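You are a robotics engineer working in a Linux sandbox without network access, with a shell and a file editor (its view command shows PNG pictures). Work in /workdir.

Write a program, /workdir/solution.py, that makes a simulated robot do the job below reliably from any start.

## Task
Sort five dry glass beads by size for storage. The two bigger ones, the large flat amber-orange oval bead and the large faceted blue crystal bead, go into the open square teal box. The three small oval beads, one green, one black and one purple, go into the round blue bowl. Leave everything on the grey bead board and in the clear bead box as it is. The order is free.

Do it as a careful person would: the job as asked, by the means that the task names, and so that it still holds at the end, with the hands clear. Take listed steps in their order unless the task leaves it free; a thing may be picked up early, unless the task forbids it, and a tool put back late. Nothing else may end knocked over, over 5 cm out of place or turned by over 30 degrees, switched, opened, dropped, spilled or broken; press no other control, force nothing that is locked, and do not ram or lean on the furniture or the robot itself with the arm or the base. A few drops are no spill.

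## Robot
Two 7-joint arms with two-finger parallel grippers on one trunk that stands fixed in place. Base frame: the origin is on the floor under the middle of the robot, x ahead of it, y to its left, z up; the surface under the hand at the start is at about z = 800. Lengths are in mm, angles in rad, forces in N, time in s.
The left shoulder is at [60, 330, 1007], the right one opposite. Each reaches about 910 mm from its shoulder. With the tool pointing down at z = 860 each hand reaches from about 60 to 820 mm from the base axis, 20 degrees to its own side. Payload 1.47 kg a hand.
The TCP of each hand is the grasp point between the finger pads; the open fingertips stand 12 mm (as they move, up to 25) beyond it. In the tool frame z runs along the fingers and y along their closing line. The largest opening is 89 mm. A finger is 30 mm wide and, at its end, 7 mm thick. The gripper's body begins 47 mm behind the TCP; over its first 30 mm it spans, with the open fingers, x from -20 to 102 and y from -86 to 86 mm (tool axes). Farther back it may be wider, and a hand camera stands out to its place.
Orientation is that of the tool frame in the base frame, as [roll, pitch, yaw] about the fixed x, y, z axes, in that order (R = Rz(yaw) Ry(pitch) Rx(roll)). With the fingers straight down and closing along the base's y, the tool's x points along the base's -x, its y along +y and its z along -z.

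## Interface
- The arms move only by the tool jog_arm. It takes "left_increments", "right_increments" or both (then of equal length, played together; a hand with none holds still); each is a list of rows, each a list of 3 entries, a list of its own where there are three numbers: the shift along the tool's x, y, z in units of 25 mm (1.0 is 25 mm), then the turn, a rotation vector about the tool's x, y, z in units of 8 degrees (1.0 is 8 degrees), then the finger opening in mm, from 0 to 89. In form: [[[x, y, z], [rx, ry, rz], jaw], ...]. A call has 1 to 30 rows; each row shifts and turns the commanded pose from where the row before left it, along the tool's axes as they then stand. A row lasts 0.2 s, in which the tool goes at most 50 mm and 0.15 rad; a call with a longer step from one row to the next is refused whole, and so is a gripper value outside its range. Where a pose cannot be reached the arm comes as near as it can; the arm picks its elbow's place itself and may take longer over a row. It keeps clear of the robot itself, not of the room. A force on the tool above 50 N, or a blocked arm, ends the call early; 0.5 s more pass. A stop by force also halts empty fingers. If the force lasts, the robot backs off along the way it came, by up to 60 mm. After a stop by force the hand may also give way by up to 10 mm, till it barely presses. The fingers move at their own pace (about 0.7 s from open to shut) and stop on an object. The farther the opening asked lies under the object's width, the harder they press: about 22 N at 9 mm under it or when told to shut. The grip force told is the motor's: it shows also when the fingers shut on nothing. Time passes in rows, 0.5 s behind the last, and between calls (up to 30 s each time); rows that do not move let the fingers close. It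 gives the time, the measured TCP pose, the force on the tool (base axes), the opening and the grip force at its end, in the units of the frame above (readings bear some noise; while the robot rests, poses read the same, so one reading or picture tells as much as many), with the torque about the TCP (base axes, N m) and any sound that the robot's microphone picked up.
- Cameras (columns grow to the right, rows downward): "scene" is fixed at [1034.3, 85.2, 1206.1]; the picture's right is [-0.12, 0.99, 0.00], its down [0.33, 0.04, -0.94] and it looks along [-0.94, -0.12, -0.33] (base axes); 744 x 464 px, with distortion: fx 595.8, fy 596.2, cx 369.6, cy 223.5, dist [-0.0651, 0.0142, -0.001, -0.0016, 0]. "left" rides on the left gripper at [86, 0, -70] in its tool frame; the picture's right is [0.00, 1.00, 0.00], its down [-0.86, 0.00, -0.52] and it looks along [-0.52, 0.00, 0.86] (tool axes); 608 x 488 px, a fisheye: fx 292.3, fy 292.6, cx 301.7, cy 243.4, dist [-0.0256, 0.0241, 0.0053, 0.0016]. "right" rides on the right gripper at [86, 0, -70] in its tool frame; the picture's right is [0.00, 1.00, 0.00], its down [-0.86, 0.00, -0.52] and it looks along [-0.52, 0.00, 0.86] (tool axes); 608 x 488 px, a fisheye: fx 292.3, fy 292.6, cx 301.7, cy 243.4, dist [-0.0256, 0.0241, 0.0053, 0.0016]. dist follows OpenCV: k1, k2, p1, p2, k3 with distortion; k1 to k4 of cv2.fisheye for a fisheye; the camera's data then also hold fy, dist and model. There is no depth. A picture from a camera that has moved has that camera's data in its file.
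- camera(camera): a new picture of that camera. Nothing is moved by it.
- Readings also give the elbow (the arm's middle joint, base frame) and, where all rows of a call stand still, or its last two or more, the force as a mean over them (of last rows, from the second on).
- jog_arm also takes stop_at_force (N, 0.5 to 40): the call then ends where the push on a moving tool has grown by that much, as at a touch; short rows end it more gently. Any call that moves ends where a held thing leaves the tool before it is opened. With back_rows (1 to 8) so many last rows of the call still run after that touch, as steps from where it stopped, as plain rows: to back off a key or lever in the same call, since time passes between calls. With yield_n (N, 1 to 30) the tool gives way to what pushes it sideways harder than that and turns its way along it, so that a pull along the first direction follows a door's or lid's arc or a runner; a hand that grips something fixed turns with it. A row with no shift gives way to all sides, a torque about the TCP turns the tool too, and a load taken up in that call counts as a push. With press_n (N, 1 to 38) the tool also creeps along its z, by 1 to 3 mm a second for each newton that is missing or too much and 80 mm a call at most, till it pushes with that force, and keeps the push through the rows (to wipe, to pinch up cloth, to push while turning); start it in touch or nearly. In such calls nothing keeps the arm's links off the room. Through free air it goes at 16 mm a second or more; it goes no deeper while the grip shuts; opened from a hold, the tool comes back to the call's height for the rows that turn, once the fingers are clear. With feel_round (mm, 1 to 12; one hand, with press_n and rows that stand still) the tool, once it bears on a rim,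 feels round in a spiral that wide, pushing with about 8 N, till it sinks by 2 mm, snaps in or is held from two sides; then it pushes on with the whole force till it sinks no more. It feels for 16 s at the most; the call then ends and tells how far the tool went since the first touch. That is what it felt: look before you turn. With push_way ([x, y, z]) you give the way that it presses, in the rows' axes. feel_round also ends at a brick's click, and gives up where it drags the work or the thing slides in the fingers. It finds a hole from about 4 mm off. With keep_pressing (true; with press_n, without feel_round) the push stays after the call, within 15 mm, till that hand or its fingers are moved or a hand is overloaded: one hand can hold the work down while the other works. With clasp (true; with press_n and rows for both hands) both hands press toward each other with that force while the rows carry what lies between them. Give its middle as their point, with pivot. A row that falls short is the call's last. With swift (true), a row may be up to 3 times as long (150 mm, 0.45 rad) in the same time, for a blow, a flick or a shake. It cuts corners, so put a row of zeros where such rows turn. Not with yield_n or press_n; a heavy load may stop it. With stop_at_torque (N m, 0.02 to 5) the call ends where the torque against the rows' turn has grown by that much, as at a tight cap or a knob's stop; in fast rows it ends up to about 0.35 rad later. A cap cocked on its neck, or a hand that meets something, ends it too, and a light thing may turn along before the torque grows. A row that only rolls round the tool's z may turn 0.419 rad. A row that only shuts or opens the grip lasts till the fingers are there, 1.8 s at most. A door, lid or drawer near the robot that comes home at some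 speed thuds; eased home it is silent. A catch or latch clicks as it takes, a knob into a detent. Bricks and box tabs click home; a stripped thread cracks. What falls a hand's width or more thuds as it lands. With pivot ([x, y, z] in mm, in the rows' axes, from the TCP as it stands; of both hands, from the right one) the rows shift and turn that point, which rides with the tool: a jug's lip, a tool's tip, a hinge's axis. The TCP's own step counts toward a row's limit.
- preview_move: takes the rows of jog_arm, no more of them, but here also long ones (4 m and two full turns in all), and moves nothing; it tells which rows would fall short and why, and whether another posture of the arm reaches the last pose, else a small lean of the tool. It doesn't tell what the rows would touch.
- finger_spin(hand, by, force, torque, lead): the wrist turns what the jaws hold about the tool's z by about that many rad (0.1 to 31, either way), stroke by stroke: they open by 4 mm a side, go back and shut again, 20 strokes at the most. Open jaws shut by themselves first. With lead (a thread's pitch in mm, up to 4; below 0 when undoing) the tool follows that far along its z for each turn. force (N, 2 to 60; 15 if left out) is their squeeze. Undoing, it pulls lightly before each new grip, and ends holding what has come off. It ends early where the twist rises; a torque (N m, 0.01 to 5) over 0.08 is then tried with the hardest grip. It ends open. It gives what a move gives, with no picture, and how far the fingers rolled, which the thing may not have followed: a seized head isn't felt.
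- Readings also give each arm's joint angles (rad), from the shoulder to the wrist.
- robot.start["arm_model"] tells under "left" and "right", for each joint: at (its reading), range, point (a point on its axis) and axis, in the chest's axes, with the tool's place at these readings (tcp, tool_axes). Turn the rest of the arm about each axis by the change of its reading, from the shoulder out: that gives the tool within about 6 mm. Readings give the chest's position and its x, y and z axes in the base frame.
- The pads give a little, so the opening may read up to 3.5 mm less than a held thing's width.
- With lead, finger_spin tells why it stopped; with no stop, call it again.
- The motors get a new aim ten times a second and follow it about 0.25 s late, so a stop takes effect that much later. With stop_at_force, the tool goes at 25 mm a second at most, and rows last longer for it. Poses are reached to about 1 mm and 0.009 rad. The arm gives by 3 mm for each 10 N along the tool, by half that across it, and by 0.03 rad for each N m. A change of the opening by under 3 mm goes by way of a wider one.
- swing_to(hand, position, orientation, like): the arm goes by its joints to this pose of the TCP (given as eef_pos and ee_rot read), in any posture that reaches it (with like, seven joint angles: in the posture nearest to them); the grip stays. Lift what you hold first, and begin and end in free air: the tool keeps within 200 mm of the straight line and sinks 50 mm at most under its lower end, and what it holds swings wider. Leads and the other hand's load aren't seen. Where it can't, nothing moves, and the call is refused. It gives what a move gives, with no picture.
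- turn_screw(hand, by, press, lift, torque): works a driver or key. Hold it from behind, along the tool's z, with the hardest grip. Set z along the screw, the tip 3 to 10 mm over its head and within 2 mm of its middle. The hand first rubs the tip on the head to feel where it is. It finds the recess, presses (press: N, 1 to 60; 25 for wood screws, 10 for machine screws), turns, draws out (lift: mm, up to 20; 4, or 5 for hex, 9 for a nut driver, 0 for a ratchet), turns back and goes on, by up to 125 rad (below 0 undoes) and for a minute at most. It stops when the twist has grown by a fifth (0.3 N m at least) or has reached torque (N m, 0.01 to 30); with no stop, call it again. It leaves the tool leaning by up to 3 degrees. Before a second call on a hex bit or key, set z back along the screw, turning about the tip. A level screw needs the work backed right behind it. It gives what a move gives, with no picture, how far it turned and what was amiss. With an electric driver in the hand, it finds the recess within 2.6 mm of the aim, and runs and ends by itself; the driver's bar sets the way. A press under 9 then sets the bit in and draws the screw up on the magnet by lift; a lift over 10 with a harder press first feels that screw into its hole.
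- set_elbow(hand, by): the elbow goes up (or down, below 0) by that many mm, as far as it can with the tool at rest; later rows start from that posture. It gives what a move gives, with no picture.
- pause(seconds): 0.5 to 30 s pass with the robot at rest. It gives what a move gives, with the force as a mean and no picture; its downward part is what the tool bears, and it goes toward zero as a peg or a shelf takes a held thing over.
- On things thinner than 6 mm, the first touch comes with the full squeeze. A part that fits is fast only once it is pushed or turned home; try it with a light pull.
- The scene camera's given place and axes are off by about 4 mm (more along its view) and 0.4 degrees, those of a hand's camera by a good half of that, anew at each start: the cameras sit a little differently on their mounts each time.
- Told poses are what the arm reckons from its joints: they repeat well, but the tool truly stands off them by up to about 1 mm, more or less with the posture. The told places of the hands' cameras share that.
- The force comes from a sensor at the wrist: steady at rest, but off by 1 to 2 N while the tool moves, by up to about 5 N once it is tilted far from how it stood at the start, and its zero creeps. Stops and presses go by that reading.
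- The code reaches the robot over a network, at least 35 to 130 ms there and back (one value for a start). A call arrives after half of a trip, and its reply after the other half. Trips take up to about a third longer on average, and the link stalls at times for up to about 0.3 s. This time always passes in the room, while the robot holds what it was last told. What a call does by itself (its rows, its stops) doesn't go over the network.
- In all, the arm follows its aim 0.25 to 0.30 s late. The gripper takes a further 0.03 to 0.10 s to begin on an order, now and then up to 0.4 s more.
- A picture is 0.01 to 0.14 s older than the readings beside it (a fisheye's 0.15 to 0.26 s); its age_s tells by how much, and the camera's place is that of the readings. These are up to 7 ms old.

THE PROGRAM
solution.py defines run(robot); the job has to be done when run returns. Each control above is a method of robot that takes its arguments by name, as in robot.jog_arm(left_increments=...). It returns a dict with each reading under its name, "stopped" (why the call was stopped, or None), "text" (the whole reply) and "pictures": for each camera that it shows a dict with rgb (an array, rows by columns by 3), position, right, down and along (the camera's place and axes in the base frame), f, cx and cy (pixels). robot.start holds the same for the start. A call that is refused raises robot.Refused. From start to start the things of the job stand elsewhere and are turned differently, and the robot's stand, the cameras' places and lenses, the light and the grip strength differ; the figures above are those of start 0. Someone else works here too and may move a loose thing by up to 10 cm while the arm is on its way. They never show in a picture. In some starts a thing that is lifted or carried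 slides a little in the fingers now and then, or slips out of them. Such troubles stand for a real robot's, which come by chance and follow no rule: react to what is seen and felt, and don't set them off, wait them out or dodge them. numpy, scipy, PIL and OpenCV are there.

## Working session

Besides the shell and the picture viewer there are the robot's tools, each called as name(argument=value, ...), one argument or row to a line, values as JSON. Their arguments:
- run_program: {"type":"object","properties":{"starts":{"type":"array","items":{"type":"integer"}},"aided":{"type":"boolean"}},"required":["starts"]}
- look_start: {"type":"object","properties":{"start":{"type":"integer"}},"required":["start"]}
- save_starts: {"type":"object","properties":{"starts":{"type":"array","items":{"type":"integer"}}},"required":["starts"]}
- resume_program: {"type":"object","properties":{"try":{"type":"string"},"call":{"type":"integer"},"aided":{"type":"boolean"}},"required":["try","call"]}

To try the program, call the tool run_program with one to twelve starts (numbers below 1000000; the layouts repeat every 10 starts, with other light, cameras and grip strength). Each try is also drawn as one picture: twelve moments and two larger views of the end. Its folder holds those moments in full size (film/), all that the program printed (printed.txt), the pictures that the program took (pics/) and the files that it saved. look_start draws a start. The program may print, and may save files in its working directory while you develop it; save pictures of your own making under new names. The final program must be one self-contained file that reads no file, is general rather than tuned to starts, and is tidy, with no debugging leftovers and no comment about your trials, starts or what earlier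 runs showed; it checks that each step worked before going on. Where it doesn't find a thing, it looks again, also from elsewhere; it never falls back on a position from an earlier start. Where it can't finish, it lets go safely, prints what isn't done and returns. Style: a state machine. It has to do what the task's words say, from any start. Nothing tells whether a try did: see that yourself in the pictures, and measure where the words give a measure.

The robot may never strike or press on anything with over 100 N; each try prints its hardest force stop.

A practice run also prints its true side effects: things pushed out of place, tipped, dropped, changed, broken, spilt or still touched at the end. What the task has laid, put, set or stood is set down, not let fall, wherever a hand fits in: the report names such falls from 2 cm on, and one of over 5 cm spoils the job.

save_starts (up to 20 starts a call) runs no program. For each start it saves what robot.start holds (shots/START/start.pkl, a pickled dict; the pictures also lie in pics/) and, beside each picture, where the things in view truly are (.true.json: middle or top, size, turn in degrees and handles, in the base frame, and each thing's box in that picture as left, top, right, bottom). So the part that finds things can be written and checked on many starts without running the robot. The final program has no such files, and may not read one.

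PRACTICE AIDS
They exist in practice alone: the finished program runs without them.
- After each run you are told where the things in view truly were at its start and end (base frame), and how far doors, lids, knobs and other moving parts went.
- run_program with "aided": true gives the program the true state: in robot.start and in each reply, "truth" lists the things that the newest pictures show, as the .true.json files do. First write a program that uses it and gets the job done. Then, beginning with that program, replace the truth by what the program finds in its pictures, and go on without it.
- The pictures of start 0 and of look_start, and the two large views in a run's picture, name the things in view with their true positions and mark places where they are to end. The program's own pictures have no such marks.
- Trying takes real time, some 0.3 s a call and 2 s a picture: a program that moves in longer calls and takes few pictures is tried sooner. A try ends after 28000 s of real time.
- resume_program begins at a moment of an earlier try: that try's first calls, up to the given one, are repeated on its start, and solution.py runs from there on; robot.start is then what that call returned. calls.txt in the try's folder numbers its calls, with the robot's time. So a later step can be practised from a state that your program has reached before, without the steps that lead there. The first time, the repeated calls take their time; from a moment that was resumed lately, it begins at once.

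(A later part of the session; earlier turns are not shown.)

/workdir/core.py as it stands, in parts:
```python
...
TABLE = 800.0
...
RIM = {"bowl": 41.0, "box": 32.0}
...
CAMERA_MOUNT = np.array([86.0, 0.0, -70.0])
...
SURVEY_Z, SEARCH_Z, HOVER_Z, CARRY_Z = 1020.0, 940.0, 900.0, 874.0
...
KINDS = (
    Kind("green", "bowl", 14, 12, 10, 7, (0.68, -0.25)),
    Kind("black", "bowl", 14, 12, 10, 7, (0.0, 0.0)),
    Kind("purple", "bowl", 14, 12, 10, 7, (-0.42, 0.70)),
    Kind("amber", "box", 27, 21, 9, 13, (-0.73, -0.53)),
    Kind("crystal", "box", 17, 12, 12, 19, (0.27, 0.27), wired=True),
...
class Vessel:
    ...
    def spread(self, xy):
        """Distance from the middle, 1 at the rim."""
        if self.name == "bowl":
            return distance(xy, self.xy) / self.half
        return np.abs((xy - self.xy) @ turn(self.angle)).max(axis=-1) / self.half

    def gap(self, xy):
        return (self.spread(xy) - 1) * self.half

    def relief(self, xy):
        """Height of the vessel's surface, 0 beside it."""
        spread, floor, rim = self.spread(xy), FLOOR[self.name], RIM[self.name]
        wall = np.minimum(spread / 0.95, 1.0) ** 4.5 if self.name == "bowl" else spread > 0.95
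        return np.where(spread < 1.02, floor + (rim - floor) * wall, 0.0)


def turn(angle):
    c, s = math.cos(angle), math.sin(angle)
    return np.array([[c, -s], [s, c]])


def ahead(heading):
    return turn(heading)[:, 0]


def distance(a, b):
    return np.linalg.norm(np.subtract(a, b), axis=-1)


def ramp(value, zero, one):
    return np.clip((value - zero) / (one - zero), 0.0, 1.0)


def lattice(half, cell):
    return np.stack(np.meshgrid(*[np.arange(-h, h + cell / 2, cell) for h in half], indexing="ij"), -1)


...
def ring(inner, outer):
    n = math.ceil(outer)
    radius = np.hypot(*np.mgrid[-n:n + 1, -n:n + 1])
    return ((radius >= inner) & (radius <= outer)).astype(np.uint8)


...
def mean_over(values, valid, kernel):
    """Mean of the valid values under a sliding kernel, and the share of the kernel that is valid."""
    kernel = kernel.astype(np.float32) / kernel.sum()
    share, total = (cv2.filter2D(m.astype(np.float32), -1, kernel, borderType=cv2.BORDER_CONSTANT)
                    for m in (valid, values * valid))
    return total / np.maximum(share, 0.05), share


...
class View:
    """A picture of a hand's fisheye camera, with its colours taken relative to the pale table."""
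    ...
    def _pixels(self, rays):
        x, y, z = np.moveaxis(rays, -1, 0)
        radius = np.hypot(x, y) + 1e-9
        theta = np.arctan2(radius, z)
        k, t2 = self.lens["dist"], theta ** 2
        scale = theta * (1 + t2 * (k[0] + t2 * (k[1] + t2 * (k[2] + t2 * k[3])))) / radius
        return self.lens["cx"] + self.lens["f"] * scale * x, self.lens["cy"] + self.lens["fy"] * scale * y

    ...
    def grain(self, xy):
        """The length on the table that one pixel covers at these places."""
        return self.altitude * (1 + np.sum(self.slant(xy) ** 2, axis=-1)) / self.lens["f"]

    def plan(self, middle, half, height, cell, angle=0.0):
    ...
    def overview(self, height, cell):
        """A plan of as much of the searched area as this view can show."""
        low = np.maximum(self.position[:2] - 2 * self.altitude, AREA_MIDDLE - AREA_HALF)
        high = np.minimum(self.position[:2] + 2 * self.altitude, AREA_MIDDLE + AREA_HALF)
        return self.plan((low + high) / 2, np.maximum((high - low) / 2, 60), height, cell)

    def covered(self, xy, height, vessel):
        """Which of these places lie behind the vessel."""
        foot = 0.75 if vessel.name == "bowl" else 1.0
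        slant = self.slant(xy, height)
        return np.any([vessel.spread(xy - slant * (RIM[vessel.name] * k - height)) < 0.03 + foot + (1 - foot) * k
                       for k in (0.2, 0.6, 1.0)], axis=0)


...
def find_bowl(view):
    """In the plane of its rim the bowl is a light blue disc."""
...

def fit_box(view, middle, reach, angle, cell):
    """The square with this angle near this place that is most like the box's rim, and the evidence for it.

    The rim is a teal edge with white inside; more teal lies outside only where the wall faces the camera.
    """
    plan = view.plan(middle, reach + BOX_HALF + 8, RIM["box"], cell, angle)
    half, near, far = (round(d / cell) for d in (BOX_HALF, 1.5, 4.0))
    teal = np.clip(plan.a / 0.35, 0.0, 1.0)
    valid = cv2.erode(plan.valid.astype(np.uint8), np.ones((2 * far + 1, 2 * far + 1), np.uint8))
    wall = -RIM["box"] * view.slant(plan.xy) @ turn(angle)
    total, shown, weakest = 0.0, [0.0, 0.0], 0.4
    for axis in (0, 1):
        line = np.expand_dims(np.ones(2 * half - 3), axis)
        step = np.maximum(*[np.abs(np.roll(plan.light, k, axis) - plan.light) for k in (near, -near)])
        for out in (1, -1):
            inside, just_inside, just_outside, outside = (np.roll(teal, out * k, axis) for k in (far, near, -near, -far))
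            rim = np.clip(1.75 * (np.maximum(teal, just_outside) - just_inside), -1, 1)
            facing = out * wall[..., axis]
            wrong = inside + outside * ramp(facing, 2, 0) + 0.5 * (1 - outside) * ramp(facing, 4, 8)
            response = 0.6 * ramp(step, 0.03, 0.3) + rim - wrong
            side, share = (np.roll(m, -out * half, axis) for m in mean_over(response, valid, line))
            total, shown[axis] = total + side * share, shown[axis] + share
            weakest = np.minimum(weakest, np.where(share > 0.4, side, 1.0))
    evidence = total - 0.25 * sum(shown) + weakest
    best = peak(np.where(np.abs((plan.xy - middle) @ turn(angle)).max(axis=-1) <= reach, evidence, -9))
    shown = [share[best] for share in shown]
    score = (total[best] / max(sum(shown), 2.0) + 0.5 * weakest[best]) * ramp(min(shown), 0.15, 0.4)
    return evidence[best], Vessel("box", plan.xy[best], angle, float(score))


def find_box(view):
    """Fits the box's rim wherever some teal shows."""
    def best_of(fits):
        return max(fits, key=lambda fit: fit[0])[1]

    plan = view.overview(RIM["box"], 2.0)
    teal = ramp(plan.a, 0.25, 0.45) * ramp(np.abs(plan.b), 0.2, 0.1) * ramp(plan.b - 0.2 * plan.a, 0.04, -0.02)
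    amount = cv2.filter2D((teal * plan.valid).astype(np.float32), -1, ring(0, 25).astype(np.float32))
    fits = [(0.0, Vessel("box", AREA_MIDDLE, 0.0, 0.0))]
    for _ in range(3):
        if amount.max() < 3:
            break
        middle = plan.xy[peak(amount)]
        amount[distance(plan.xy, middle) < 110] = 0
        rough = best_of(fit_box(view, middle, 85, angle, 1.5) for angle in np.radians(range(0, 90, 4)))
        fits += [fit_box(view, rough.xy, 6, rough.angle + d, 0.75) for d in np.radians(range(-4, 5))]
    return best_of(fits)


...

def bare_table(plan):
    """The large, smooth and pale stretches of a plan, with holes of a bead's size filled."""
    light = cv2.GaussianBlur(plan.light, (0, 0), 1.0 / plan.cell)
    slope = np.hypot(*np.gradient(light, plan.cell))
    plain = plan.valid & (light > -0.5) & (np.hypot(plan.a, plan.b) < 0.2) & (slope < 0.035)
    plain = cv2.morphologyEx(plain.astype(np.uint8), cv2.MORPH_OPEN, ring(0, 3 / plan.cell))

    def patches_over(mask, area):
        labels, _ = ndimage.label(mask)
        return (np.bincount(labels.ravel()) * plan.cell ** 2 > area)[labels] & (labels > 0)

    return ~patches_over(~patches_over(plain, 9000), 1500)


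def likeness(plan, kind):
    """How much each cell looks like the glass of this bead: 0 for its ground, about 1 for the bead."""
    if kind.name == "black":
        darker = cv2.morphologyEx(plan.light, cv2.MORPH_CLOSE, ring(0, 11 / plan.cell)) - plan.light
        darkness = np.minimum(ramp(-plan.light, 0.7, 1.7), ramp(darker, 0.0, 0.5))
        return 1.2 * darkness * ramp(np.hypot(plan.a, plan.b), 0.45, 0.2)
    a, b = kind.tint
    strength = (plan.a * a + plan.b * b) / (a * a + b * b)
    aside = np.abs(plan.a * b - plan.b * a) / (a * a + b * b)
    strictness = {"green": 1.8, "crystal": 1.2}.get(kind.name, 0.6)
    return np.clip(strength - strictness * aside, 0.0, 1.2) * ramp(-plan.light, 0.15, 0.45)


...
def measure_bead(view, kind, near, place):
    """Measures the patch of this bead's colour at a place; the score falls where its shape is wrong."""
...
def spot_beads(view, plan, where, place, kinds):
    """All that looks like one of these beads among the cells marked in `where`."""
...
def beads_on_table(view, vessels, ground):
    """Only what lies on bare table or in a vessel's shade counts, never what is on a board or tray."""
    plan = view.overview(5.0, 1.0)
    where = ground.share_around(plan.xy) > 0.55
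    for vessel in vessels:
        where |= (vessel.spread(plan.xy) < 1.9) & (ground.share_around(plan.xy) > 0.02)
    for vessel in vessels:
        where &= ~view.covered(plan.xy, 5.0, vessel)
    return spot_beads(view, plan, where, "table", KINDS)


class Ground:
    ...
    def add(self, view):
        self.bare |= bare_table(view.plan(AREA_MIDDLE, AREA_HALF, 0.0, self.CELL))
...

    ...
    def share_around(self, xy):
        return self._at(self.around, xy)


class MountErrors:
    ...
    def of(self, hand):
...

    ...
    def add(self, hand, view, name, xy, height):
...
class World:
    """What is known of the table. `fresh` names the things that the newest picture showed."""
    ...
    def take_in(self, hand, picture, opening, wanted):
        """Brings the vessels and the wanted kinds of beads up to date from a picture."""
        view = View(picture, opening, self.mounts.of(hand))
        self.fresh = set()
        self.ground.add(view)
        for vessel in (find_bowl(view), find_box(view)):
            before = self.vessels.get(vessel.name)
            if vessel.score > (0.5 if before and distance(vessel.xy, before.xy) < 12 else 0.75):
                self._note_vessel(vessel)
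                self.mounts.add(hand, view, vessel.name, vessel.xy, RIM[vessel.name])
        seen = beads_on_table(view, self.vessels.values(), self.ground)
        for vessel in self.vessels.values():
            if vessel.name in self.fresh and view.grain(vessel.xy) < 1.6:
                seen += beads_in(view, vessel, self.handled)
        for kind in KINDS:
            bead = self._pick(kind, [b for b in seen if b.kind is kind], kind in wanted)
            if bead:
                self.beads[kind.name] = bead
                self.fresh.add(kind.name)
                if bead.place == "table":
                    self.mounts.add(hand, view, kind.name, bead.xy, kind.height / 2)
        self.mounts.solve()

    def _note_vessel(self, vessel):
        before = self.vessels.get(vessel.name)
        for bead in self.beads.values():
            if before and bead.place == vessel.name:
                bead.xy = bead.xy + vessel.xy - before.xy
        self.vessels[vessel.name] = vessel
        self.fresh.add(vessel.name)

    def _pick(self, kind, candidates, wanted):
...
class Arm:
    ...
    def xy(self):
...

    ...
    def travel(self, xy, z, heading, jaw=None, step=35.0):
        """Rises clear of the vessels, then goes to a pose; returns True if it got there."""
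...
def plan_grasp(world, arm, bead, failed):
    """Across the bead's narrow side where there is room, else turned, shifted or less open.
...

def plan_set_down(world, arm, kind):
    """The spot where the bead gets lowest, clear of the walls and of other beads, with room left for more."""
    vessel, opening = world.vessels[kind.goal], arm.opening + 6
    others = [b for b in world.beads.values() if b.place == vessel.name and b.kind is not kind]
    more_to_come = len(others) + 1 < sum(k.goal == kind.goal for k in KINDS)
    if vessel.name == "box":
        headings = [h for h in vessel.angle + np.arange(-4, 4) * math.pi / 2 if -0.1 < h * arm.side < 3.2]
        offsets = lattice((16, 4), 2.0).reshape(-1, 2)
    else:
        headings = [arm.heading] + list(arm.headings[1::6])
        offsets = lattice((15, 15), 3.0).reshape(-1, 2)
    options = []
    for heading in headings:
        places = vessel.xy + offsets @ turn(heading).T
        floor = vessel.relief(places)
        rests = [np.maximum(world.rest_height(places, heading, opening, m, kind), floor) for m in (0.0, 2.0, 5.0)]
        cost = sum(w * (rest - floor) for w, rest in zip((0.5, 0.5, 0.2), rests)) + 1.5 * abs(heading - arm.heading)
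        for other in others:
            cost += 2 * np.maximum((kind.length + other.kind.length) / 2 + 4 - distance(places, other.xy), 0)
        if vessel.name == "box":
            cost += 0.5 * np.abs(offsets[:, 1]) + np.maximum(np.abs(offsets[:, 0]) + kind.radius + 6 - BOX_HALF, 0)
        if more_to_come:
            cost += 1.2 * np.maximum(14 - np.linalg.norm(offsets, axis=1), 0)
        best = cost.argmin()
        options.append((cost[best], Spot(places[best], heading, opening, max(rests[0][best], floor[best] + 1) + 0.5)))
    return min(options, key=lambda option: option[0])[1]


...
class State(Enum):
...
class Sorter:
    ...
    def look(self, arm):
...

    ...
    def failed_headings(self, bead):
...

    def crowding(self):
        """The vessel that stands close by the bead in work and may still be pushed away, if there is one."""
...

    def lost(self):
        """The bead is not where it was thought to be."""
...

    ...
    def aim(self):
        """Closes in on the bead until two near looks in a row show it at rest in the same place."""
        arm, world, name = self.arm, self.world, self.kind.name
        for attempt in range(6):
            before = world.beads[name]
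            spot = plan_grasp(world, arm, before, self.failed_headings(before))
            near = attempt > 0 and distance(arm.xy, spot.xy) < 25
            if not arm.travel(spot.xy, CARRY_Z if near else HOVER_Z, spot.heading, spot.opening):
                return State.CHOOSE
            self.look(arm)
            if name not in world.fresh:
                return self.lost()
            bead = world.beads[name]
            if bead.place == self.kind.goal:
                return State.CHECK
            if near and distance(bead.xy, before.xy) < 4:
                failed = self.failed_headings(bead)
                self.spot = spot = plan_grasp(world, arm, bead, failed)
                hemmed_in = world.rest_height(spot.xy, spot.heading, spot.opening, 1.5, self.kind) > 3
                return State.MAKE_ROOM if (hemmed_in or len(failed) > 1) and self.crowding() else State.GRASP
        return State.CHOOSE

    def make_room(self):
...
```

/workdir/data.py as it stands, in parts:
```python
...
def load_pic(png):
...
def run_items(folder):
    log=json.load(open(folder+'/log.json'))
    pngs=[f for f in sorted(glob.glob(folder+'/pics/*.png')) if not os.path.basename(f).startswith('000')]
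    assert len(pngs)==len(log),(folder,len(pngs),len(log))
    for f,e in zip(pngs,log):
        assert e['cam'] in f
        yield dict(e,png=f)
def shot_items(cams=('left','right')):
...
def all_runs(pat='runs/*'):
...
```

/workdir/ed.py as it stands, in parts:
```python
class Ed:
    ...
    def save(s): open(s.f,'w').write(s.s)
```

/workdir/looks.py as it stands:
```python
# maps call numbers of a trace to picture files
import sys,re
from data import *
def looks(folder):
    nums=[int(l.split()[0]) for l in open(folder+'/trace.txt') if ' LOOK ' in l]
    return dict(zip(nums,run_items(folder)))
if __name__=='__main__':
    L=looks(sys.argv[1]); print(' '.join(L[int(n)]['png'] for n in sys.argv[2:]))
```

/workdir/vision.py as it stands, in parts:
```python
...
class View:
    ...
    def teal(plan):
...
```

View /workdir/view/m1.png

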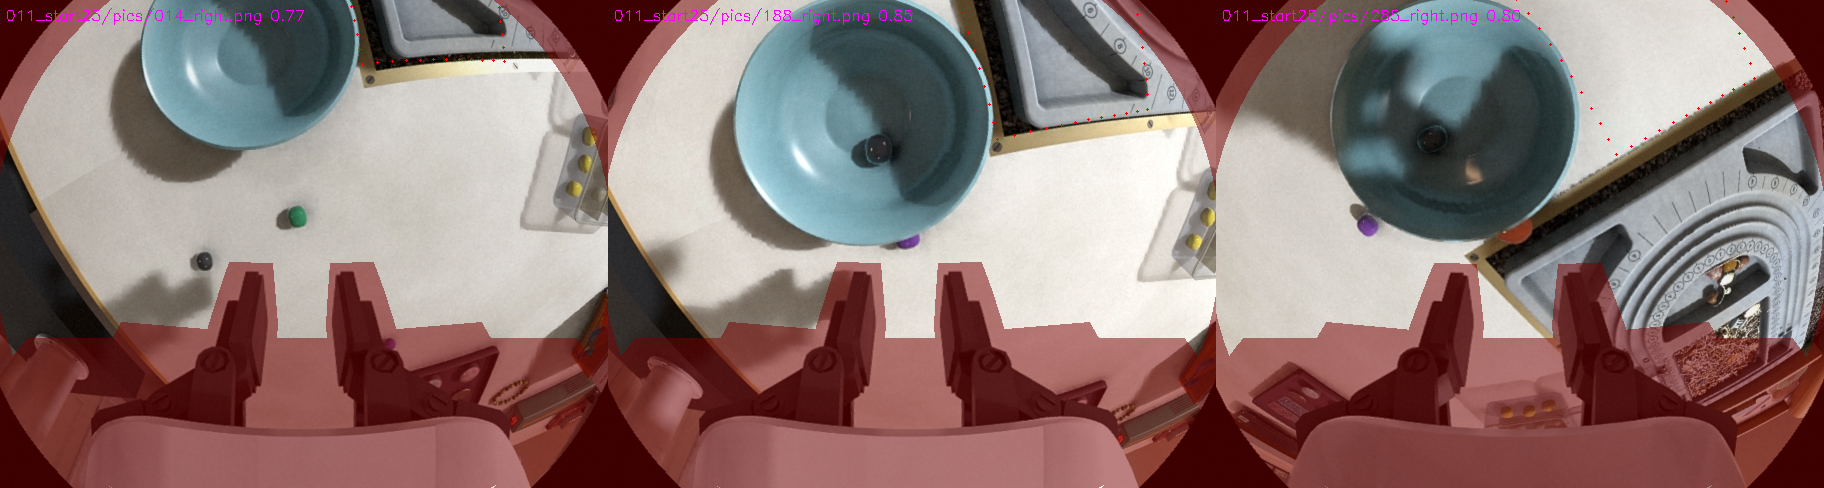

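View /workdir/view/m2.png

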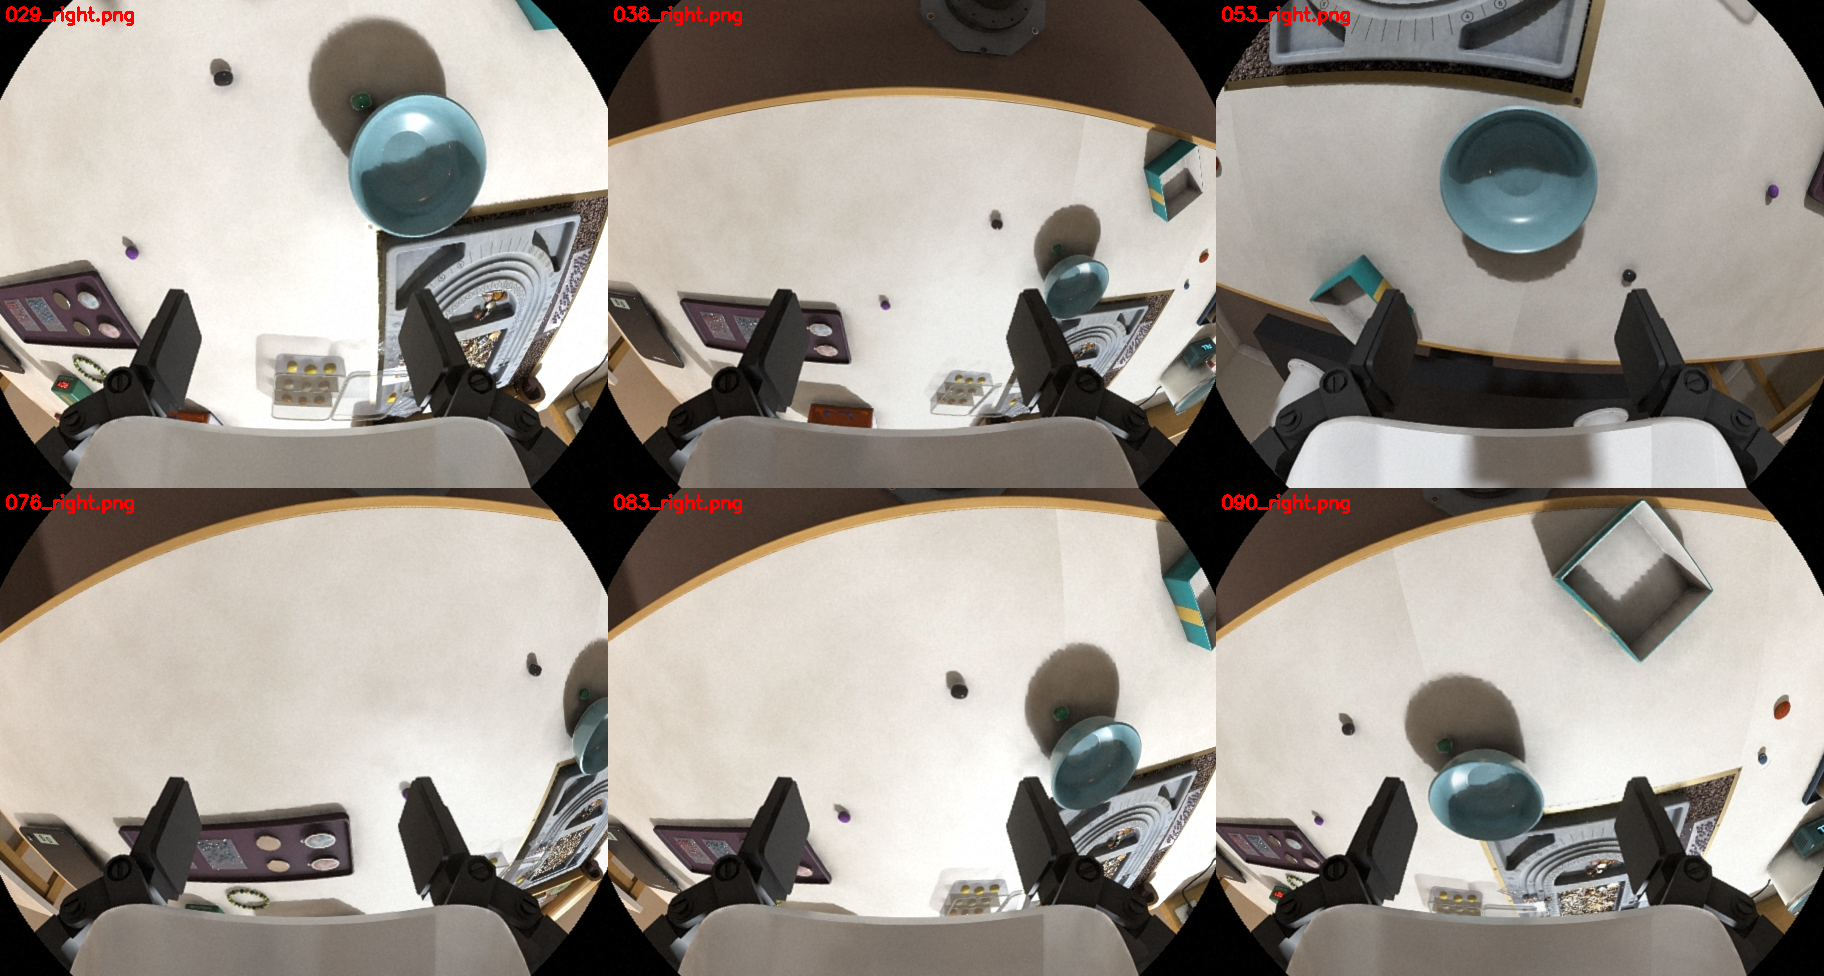

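```bash
cd /workdir && cat > dbg1.py <<'E'
from looks import *; from core import *
L=looks('runs/011_start25'); W=World(); P=np.array([540.,-76.])
for n in sorted(L):
    if n>70: break
    it=L[n]; p=load_pic(it['png'])
    W.take_in(it['cam'],p,it['jaw'],KINDS)
    if n<23: continue
    v=View(p,it['jaw'],W.mounts.of(it['cam']))
    b=measure_bead(v,KINDS[0],P,'table'); pl=v.plan(P,3,5.,1.)
    print(n,'share',W.ground.share_around(P).round(3),'cov',v.covered(P,5.,W.vessels['bowl']),b.xy.round(),round(b.score,2),np.median(pl.a).round(2),np.median(pl.b).round(2),np.median(pl.light).round(2),'like',np.median(likeness(pl,KINDS[0])).round(2))
E
python dbg1.py
```

```text
23 share 0.0 cov False [541. -74.] 0.77 0.47 -0.31 -1.49 like 0.44
25 share 0.0 cov True [538. -78.] 0.01 0.25 0.08 -0.18 like 0.0
27 share 0.0 cov False [540. -73.] 0.61 0.46 -0.32 -1.67 like 0.4
29 share 0.0 cov False [542. -74.] 0.71 0.43 -0.29 -1.72 like 0.39
31 share 0.0 cov False [542. -74.] 0.76 0.48 -0.34 -1.67 like 0.39
34 share 0.0 cov False [541. -76.] 0.17 0.3 -0.31 -1.9 like 0.08
37 share 0.0 cov False [539. -75.] 0.6 0.44 -0.3 -1.55 like 0.43
39 share 0.0 cov True [540. -76.] 0.0 0.29 0.1 -0.18 like 0.0
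41 share 0.0 cov True [540. -76.] 0.0 0.33 0.11 -0.25 like 0.0
46 share 0.0 cov True [540. -76.] 0.0 0.28 0.1 -0.18 like 0.0
50 share 0.0 cov True [540. -76.] 0.0 0.29 0.1 -0.22 like 0.0
52 share 0.0 cov True [540. -76.] 0.0 0.31 0.1 -0.26 like 0.0
56 share 0.0 cov False [541. -74.] 0.0 0.41 -0.28 -1.54 like 0.37
58 share 0.0 cov False [540. -71.] 0.35 0.31 -0.26 -1.53 like 0.17
60 share 0.0 cov False [536. -75.] 0.0 0.04 0.07 -3.9 like 0.0
62 share 0.0 cov False [540. -76.] 0.0 -0.07 -0.12 -2.27 like 0.0
64 share 0.0 cov False [540. -72.] 0.62 0.4 -0.31 -1.57 like 0.3
66 share 0.0 cov False [540. -75.] 0.93 0.56 -0.33 -1.59 like 0.59
68 share 0.0 cov False [538. -72.] 0.0 0.33 -0.28 -1.52 like 0.24
70 share 0.0 cov False [540. -74.] 0.62 0.45 -0.3 -1.53 like 0.39
```

```bash
cd /workdir && cat > eval_shade.py <<'E'
import sys,pickle
from multiprocessing import Pool
from data import *; import core; from core import *
cv2.setNumThreads(1)
def job(it):
    p=load_pic(it['png']); v=View(p,it["jaw"],np.zeros(6)); out=[]
    ves=[Vessel('bowl' if t['name']=='bead bowl' else 'box',np.array(t['centre'][:2]),np.radians(t.get('turn',0)),1) for t in it['truth'] if t['name'] in('bead bowl','gift box')]
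    for t in it['truth']:
        if 'bead' not in t['name'] or t['name']=='bead bowl' or t['centre'][2]>809: continue
        P=np.array(t['centre'][:2],float)
        if any(s.spread(P)<0.8 or any(v.covered(P+d,5.,s) for d in np.array([[0,0],[6,0],[-6,0],[0,6],[0,-6]])) for s in ves) or v.grain(P)>1.3: continue
        pl=v.plan(P,40,5.,1.)
        r=distance(pl.xy,P)
        if pl.valid[r<18].mean()<0.98: continue
        ks={'oval bead':KINDS[:3],'flat oval glass bead':KINDS[3:4],'faceted crystal bead':KINDS[4:]}[t['name']]
        f=spot_beads(v,pl,r<12,'table',ks)
        b=max(f,key=lambda b:b.score,default=None)
        ar=(r>15)&(r<22)
        out.append((t['name'],b.kind.name if b else '-',b.score if b else 0,np.median(pl.light[ar]),np.median(pl.a[ar]),np.median(pl.b[ar]),it['png'],P))
    return out
if __name__=='__main__':
    items=list(shot_items())+list(all_runs('runs/*'))
    with Pool() as Pl: R=sum(Pl.map(job,items,8),[])
    pickle.dump(R,open('evalshade.pkl','wb'))
    for name in ('oval bead','flat oval glass bead','faceted crystal bead'):
        for lo,hi in ((-.3,9),(-.6,-.3),(-.9,-.6),(-9,-.9)):
            g=[r for r in R if r[0]==name and lo<=r[3]<hi]
            if g: print(name,lo,hi,len(g),np.percentile([r[2] for r in g],[0,5,10,25,50]).round(2),'tint',np.percentile([r[4] for r in g],[5,50,95]).round(2),np.percentile([r[5] for r in g],[5,50,95]).round(2))
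    for r in sorted(R,key=lambda r:r[2])[:40]: print(r[0],r[1],round(r[2],2),np.round(r[3:6],2),r[6],r[7])
E
nproc; time python eval_shade.py
```

```text
2
oval bead -0.3 9 315 [0.96 1.   1.   1.   1.  ] tint [-0.  0.  0.] [-0.  0.  0.]
oval bead -0.6 -0.3 3 [1. 1. 1. 1. 1.] tint [-0.03 -0.03 -0.01] [-0.04 -0.04 -0.02]
oval bead -0.9 -0.6 8 [0.62 0.66 0.7  0.9  1.  ] tint [-0.06 -0.03 -0.02] [-0.06 -0.06 -0.05]
oval bead -9 -0.9 13 [0.   0.   0.12 0.73 0.98] tint [-0.09 -0.08 -0.07] [-0.12 -0.11 -0.1 ]
flat oval glass bead -0.3 9 222 [1. 1. 1. 1. 1.] tint [-0. -0.  0.] [-0. -0.  0.]
flat oval glass bead -0.6 -0.3 6 [1. 1. 1. 1. 1.] tint [-0.04 -0.02 -0.02] [-0.05 -0.04 -0.02]
flat oval glass bead -0.9 -0.6 1 [1. 1. 1. 1. 1.] tint [-0.16 -0.16 -0.16] [-0.15 -0.15 -0.15]
flat oval glass bead -9 -0.9 1 [1. 1. 1. 1. 1.] tint [-0.06 -0.06 -0.06] [-0.08 -0.08 -0.08]
faceted crystal bead -0.3 9 155 [0. 0. 0. 1. 1.] tint [-0.    0.    0.01] [-0.    0.    0.01]
faceted crystal bead -0.6 -0.3 11 [1. 1. 1. 1. 1.] tint [0. 0. 0.] [-0. -0. -0.]
faceted crystal bead -0.9 -0.6 2 [1. 1. 1. 1. 1.] tint [0. 0. 0.] [-0. -0. -0.]
faceted crystal bead -9 -0.9 1 [1. 1. 1. 1. 1.] tint [0.01 0.01 0.01] [-0. -0. -0.]
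faceted crystal bead - 0 [ 0. -0.  0.] runs/003_start4/pics/087_left.png [522. 281.]
faceted crystal bead - 0 [ 0. -0.  0.] runs/003_start4/pics/094_left.png [522. 281.]
faceted crystal bead - 0 [0.03 0.   0.  ] runs/004_start6/pics/310_right.png [470. 201.]
faceted crystal bead - 0 [0.03 0.   0.  ] runs/004_start6/pics/387_right.png [470. 201.]
faceted crystal bead - 0 [0.04 0.01 0.  ] runs/004_start6/pics/425_right.png [470. 201.]
faceted crystal bead - 0 [ 0. -0.  0.] runs/004_start8/pics/114_left.png [464. 242.]
faceted crystal bead - 0 [ 0.01 -0.    0.  ] runs/004_start8/pics/158_left.png [464. 242.]
faceted crystal bead - 0 [ 0.01 -0.    0.  ] runs/004_start8/pics/200_left.png [464. 242.]
faceted crystal bead - 0 [ 0.01 -0.    0.  ] runs/004_start8/pics/242_left.png [464. 242.]
faceted crystal bead - 0 [ 0.01 -0.    0.  ] runs/004_start8/pics/283_left.png [464. 242.]
faceted crystal bead - 0 [ 0.01 -0.    0.  ] runs/004_start8/pics/323_left.png [464. 242.]
faceted crystal bead - 0 [ 0. -0.  0.] runs/004_start8/pics/364_left.png [464. 242.]
faceted crystal bead - 0 [-0. -0.  0.] runs/004_start8/pics/404_left.png [464. 242.]
faceted crystal bead - 0 [ 0. -0. -0.] runs/007_start14/pics/102_left.png [522. 281.]
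faceted crystal bead - 0 [ 0. -0.  0.] runs/007_start14/pics/104_left.png [522. 281.]
faceted crystal bead - 0 [0.01 0.   0.01] runs/010_start11/pics/145_left.png [491. 224.]
faceted crystal bead - 0 [-0.01 -0.    0.  ] runs/011_start20/pics/141_left.png [406. 224.]
faceted crystal bead - 0 [ 0. -0. -0.] runs/011_start23/pics/111_left.png [571. 242.]
oval bead - 0 [-1.15 -0.09 -0.13] runs/011_start25/pics/083_right.png [540. -76.]
oval bead - 0 [-0.95 -0.08 -0.1 ] runs/011_start25/pics/090_right.png [540. -76.]
faceted crystal bead crystal 0.46 [0.03 0.01 0.  ] runs/004_start6/pics/349_right.png [470. 201.]
faceted crystal bead crystal 0.5 [0.03 0.01 0.  ] runs/004_start6/pics/272_right.png [470. 201.]
oval bead green 0.58 [-0.96 -0.08 -0.11] runs/011_start25/pics/119_right.png [540. -76.]
oval bead green 0.62 [-0.77 -0.04 -0.06] runs/011_start23/pics/051_left.png [503. -15.]
faceted crystal bead crystal 0.65 [-0. -0. -0.] runs/011_start20/pics/132_right.png [406. 224.]
oval bead green 0.73 [-0.94 -0.07 -0.1 ] runs/011_start25/pics/117_right.png [540. -76.]
oval bead green 0.73 [-0.89 -0.03 -0.06] runs/011_start23/pics/034_right.png [503. -15.]
faceted crystal bead crystal 0.75 [ 0.01 -0.    0.  ] runs/004_start6/pics/054_right.png [470. 201.]
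faceted crystal bead crystal 0.81 [0.02 0.   0.  ] runs/004_start8/pics/096_left.png [464. 242.]
faceted crystal bead crystal 0.83 [0.01 0.   0.  ] runs/007_start18/pics/098_left.png [464. 242.]
faceted crystal bead crystal 0.87 [0.02 0.   0.  ] runs/005_start9/pics/123_left.png [612. 274.]
oval bead green 0.88 [-0.93 -0.08 -0.1 ] runs/011_start25/pics/155_right.png [540. -76.]
faceted crystal bead crystal 0.89 [ 0.02  0.   -0.  ] runs/004_start6/pics/438_left.png [470. 201.]
faceted crystal bead crystal 0.94 [0.02 0.   0.01] runs/005_start9/pics/121_left.png [612. 274.]
faceted crystal bead crystal 0.96 [0.02 0.   0.  ] runs/011_start23/pics/196_left.png [571. 242.]
oval bead green 0.96 [-0.76 -0.03 -0.06] runs/011_start23/pics/048_left.png [503. -15.]
oval bead green 0.96 [-0.95 -0.08 -0.11] runs/011_start25/pics/197_right.png [540. -76.]
oval bead green 0.96 [-0.  0.  0.] runs/005_start16/pics/009_right.png [ 444. -193.]
oval bead green 0.98 [-0.94 -0.08 -0.11] runs/011_start25/pics/177_right.png [540. -76.]
oval bead green 0.98 [-0.93 -0.08 -0.11] runs/011_start25/pics/204_right.png [540. -76.]
real	0m32.829s
user	0m51.292s
sys	0m11.660s
```

```bash
cd /workdir && cat > crop_at.py <<'E'
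import sys,pickle
from data import *; from core import *
R=pickle.load(open('evalshade.pkl','rb'))
sel=[r for r in sorted(R,key=lambda r:r[2]) if r[2]<0.7]
ims=[]
for r in sel[:28]:
    p=load_pic(r[6]); v=View(p,89,np.zeros(6))
    u,w=v._pixels(np.append(r[7]-v.position[:2],5-v.altitude)@v.axes.T)
    im=cv2.getRectSubPix(p['rgb'][...,::-1].copy(),(60,60),(float(u),float(w))); im=cv2.resize(im,None,fx=4,fy=4,interpolation=cv2.INTER_CUBIC)
    cv2.putText(im,r[6][5:].replace('/pics',''),(2,12),0,0.42,(0,0,255),1); cv2.putText(im,'%.2f g%.2f'%(r[2],v.grain(r[7])),(2,230),0,0.5,(0,0,255),1); ims.append(im)
while len(ims)%7: ims.append(ims[0]*0)
cv2.imwrite('view/m1.png',np.vstack([np.hstack(ims[i:i+7]) for i in range(0,len(ims),7)]))
E
python crop_at.py
```

```text
(no output)
```

View /workdir/view/m1.png

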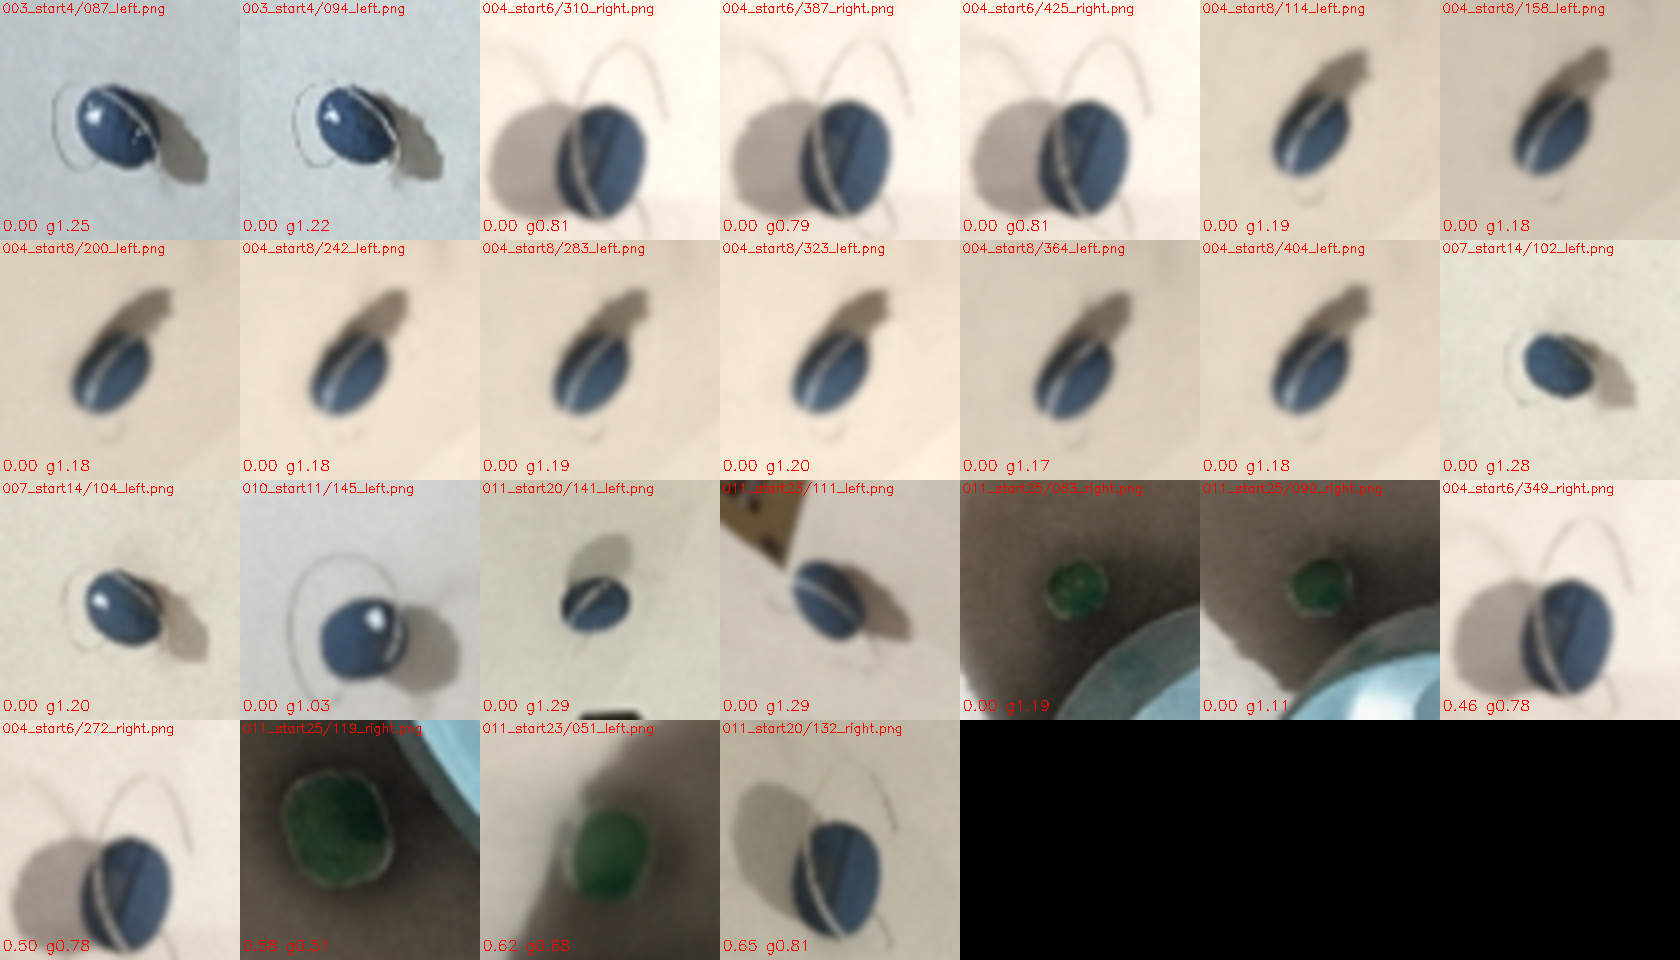

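```bash
cd /workdir && cp core.py core_v2.py && cat ed.py && cat > e1.py <<'E'
from ed import Ed
e=Ed()
e.rep('''        return np.where(spread < 1.02, floor + (rim - floor) * wall, 0.0)
''','''        return np.where(spread < 1.02, floor + (rim - floor) * wall, 0.0)

    def hides(self, xy, height, slant):
        """Which of these places lie in line with the vessel when they are seen at this slant."""
        foot = 0.75 if self.name == "bowl" else 1.0
        return np.any([self.spread(xy - slant * (RIM[self.name] * k - height)) < 0.03 + foot + (1 - foot) * k
                       for k in (0.2, 0.6, 1.0)], axis=0)
''')
e.rep('''    def covered(self, xy, height, vessel):
        """Which of these places lie behind the vessel."""
        foot = 0.75 if vessel.name == "bowl" else 1.0
        slant = self.slant(xy, height)
        return np.any([vessel.spread(xy - slant * (RIM[vessel.name] * k - height)) < 0.03 + foot + (1 - foot) * k
                       for k in (0.2, 0.6, 1.0)], axis=0)
''','''    def clear_of(self, vessels, xy, height):
        """Which of these places none of the vessels hides."""
        clear = np.ones(xy.shape[:-1], bool)
        for vessel in vessels:
            clear &= ~vessel.hides(xy, height, self.slant(xy, height))
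        return clear
''')
e.rep('def fit_box(view, middle, reach, angle, cell):','def fit_box(view, others, middle, reach, angle, cell):')
e.rep('''    valid = cv2.erode(plan.valid.astype(np.uint8), np.ones((2 * far + 1, 2 * far + 1), np.uint8))
''','''    valid = plan.valid & view.clear_of(others, plan.xy, RIM["box"])
    valid = cv2.erode(valid.astype(np.uint8), np.ones((2 * far + 1, 2 * far + 1), np.uint8))
''')
e.rep('''def find_box(view):
    """Fits the box's rim wherever some teal shows."""''','''def find_box(view, others):
    """Fits the box's rim wherever some teal shows, apart from the other vessels."""''')
e.rep('''    amount = cv2.filter2D((teal * plan.valid).astype(np.float32), -1, ring(0, 25).astype(np.float32))
''','''    teal *= plan.valid & view.clear_of(others, plan.xy, RIM["box"])
    amount = cv2.filter2D(teal.astype(np.float32), -1, ring(0, 25).astype(np.float32))
''')
e.rep('fit_box(view, middle, 85,','fit_box(view, others, middle, 85,')
e.rep('fit_box(view, rough.xy, 6,','fit_box(view, others, rough.xy, 6,')
e.rep('''def bare_table(plan):
    """The large, smooth and pale stretches of a plan, with holes of a bead's size filled."""
    light = cv2.GaussianBlur(plan.light, (0, 0), 1.0 / plan.cell)
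    slope = np.hypot(*np.gradient(light, plan.cell))
    plain = plan.valid & (light > -0.5) & (np.hypot(plan.a, plan.b) < 0.2) & (slope < 0.035)
    plain = cv2.morphologyEx(plain.astype(np.uint8), cv2.MORPH_OPEN, ring(0, 3 / plan.cell))

    def patches_over(mask, area):
        labels, _ = ndimage.label(mask)
        return (np.bincount(labels.ravel()) * plan.cell ** 2 > area)[labels] & (labels > 0)

    return ~patches_over(~patches_over(plain, 9000), 1500)
''','''def even_ground(plan, darkest):
    """The smooth and nearly colourless stretches of a plan, down to this log brightness."""
    light = cv2.GaussianBlur(plan.light, (0, 0), 1.0 / plan.cell)
    slope = np.hypot(*np.gradient(light, plan.cell))
    leeway = np.maximum(-1.4 * light, 1.0)
    even = plan.valid & (light > darkest) & (np.hypot(plan.a, plan.b) < 0.2 * leeway) & (slope < 0.035 * leeway)
    return cv2.morphologyEx(even.astype(np.uint8), cv2.MORPH_OPEN, ring(0, 3 / plan.cell))


def bare_table(plan):
    """The large, even and pale stretches of a plan, with holes of a bead's size filled."""
    def patches_over(mask, area):
        labels, _ = ndimage.label(mask)
        return (np.bincount(labels.ravel()) * plan.cell ** 2 > area)[labels] & (labels > 0)

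    return ~patches_over(~patches_over(even_ground(plan, -0.5), 9000), 1500)
''')
e.rep('''    aside = np.abs(plan.a * b - plan.b * a) / (a * a + b * b)
    strictness = {"green": 1.8, "crystal": 1.2}.get(kind.name, 0.6)
    return np.clip(strength - strictness * aside, 0.0, 1.2) * ramp(-plan.light, 0.15, 0.45)
''','''    aside = (plan.b * a - plan.a * b) / (a * a + b * b)
    strictness = {"green": np.where(aside > 0, 1.8, 0.6), "crystal": 1.2}.get(kind.name, 0.6)  # these verge on teal
    return np.clip(strength - strictness * np.abs(aside), 0.0, 1.2) * ramp(-plan.light, 0.15, 0.45)
''')
e.rep('''    """Only what lies on bare table or in a vessel's shade counts, never what is on a board or tray."""
    plan = view.overview(5.0, 1.0)
    where = ground.share_around(plan.xy) > 0.55
    for vessel in vessels:
        where |= (vessel.spread(plan.xy) < 1.9) & (ground.share_around(plan.xy) > 0.02)
    for vessel in vessels:
        where &= ~view.covered(plan.xy, 5.0, vessel)
    return spot_beads(view, plan, where, "table", KINDS)
''','''    """Only what lies on bare table, in a shadow on it or by a vessel counts, never what is on a board or tray."""
    plan = view.overview(5.0, 1.0)
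    clear, bare = view.clear_of(vessels, plan.xy, 5.0), ground.share_around(plan.xy)
    even, shown = mean_over(even_ground(plan, -1.7), plan.valid & clear, ring(12, 24))
    where = (bare > 0.55) | (even > 0.6) & (shown > 0.3)
    for vessel in vessels:
        where |= vessel.gap(plan.xy) < np.where(bare > 0.02, 40, 15)
    return spot_beads(view, plan, where & clear, "table", KINDS)
''')
e.rep('''        for vessel in (find_bowl(view), find_box(view)):
            before = self.vessels.get(vessel.name)
            if vessel.score > (0.5 if before and distance(vessel.xy, before.xy) < 12 else 0.75):
                self._note_vessel(vessel)
                self.mounts.add(hand, view, vessel.name, vessel.xy, RIM[vessel.name])
''','''        self._note_vessel(hand, view, find_bowl(view))
        self._note_vessel(hand, view, find_box(view, [v for v in self.vessels.values() if v.name == "bowl"]))
''')
e.rep('''    def _note_vessel(self, vessel):
        before = self.vessels.get(vessel.name)
        for bead in self.beads.values():
            if before and bead.place == vessel.name:
                bead.xy = bead.xy + vessel.xy - before.xy
        self.vessels[vessel.name] = vessel
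        self.fresh.add(vessel.name)
''','''    def _note_vessel(self, hand, view, vessel):
        """The farther a vessel seems to have moved, the better it has to fit."""
        before = self.vessels.get(vessel.name, replace(vessel, score=0.0))
        shift = distance(vessel.xy, before.xy)
        if vessel.score < (0.5 if shift < 12 and before.score else 0.8 if shift < 130 else before.score):
            return
        for bead in self.beads.values():
            if bead.place == vessel.name:
                bead.xy = bead.xy + vessel.xy - before.xy
        self.vessels[vessel.name] = replace(vessel, score=max(vessel.score, before.score))
        self.fresh.add(vessel.name)
        self.mounts.add(hand, view, vessel.name, vessel.xy, RIM[vessel.name])
''')
e.rep('''def plan_set_down(world, arm, kind):''','''def plan_view(world, arm, bead, spot):
    """The pose nearest to the spot from which no vessel hides the bead: its place and its heading."""
    offsets = lattice((40, 60), 20.0).reshape(-1, 2) + (40, 0)
    outline = bead.xy + (bead.kind.length / 2 + 4) * np.array([ahead(i * math.pi / 4) for i in range(8)])
    options = []
    for heading in arm.headings:
        places = spot.xy + offsets @ turn(heading).T
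        eyes = places - CAMERA_MOUNT[0] * ahead(heading)
        slant = (outline - eyes[:, None]) / (CARRY_Z - CAMERA_MOUNT[2] - TABLE)
        cost = np.linalg.norm(offsets, axis=1) / 40 + abs(heading - spot.heading)
        for vessel in world.vessels.values():
            if vessel.name != bead.place:
                cost += 2 * vessel.hides(outline, 5.0, slant).sum(axis=1)
        options.append((cost.min(), places[cost.argmin()], heading))
    return min(options, key=lambda option: option[0])[1:]


def plan_set_down(world, arm, kind):''')
e.rep('''        for attempt in range(6):
            before = world.beads[name]
            spot = plan_grasp(world, arm, before, self.failed_headings(before))
            near = attempt > 0 and distance(arm.xy, spot.xy) < 25
            if not arm.travel(spot.xy, CARRY_Z if near else HOVER_Z, spot.heading, spot.opening):
                return State.CHOOSE
            self.look(arm)
            if name not in world.fresh:
                return self.lost()
''','''        near = False
        for _ in range(6):
            before = world.beads[name]
            spot = plan_grasp(world, arm, before, self.failed_headings(before))
            xy, heading = plan_view(world, arm, before, spot)
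            if not arm.travel(xy, CARRY_Z if near else HOVER_Z, heading, spot.opening):
                return State.CHOOSE
            self.look(arm)
            if name not in world.fresh:
                self.misses.append(spot)
                return self.lost()
''')
e.rep('''                return State.MAKE_ROOM if (hemmed_in or len(failed) > 1) and self.crowding() else State.GRASP
''','''                return State.MAKE_ROOM if (hemmed_in or len(failed) > 1) and self.crowding() else State.GRASP
            near = distance(bead.xy, before.xy) < 25
''')
e.save()
E
python e1.py && cat > eval_all.py <<'E'
# replays every run and lists every vessel fit and bead candidate that is off
import sys,glob,pickle
from multiprocessing import Pool
from data import *; import core; from core import *
cv2.setNumThreads(1)
NAME={'green':'oval bead','black':'oval bead','purple':'oval bead','amber':'flat oval glass bead','crystal':'faceted crystal bead','bowl':'bead bowl','box':'gift box'}
def job(f):
    W=World(); out=[]; cur={}
    bot=beads_on_table; note=World._note_vessel
    def b2(*a):
        r=bot(*a); cur['beads']=r; return r
    core.beads_on_table=b2
    def n2(hand,view,v): cur[v.name]=v; note(W,hand,view,v)
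    W._note_vessel=n2
    known={}
    for it in run_items(f):
        W.take_in(it['cam'],load_pic(it['png']),it['jaw'],KINDS)
        for t in it['truth']: known.setdefault(t['name'],[]).append(t['centre'][:2])
        def err(n,xy,allk=False):
            return min([distance(xy,c) for c in (known.get(NAME[n],[]) if allk else [t['centre'][:2] for t in it['truth'] if t['name']==NAME[n]])]+[999])
        for n in('bowl','box'): out.append(('v',n,it['png'],cur[n].score,err(n,cur[n].xy,True),n in W.fresh,cur[n].xy))
        for b in cur['beads']: out.append(('b',b.kind.name,it['png'],b.score,err(b.kind.name,b.xy,True),it['tag'],b.xy))
    core.beads_on_table=bot
    return out
if __name__=='__main__':
    fs=[f for p in sys.argv[1:] for f in sorted(glob.glob(p)) if os.path.exists(f+'/log.json')]
    with Pool(2) as P: R=sum(P.map(job,fs,1),[])
    pickle.dump(R,open('evalall.pkl','wb'))
    for n in('bowl','box'):
        g=[r for r in R if r[1]==n]
        print(n,'good',sum(r[4]<12 and r[3]>.5 for r in g),np.percentile([r[3] for r in g if r[4]<12 and r[3]>.3],[5,25,50,75]).round(2),'bad',[(r[2][5:].replace('/pics',''),round(r[3],2),round(r[4]),r[5]) for r in sorted(g,key=lambda r:-r[3]) if r[4]>=12][:8])
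    B=[r for r in R if r[0]=='b']; print('beads good',sum(r[4]<14 for r in B))
    for r in sorted(B,key=lambda r:-r[3]):
        if r[4]>=14: print('  false',r[1],r[2][5:],round(r[3],2),round(r[4]),r[5],r[6].round())
E
time python eval_all.py 'runs/011*' 'runs/007*' 'runs/005*'
```

```text
class Ed:
    def __init__(s,f='core.py'): s.f=f; s.s=open(f).read()
    def __call__(s,a,b,n=1):
        assert s.s.count(a)==n,(a,s.s.count(a))
        s.s=s.s.replace(a,b)
    def between(s,a,b,new):
        i=s.s.index(a); j=s.s.index(b,i); s.s=s.s[:i]+new+s.s[j:]
    def save(s): open(s.f,'w').write(s.s)Traceback (most recent call last):
  File "/workdir/e1.py", line 3, in <module>
    e.rep('''        return np.where(spread < 1.02, floor + (rim - floor) * wall, 0.0)
    ^^^^^
AttributeError: 'Ed' object has no attribute 'rep'
python3.13: can't open file '/workdir/eval_all.py': [Errno 2] No such file or directory

real	0m0.022s
user	0m0.018s
sys	0m0.004s
```

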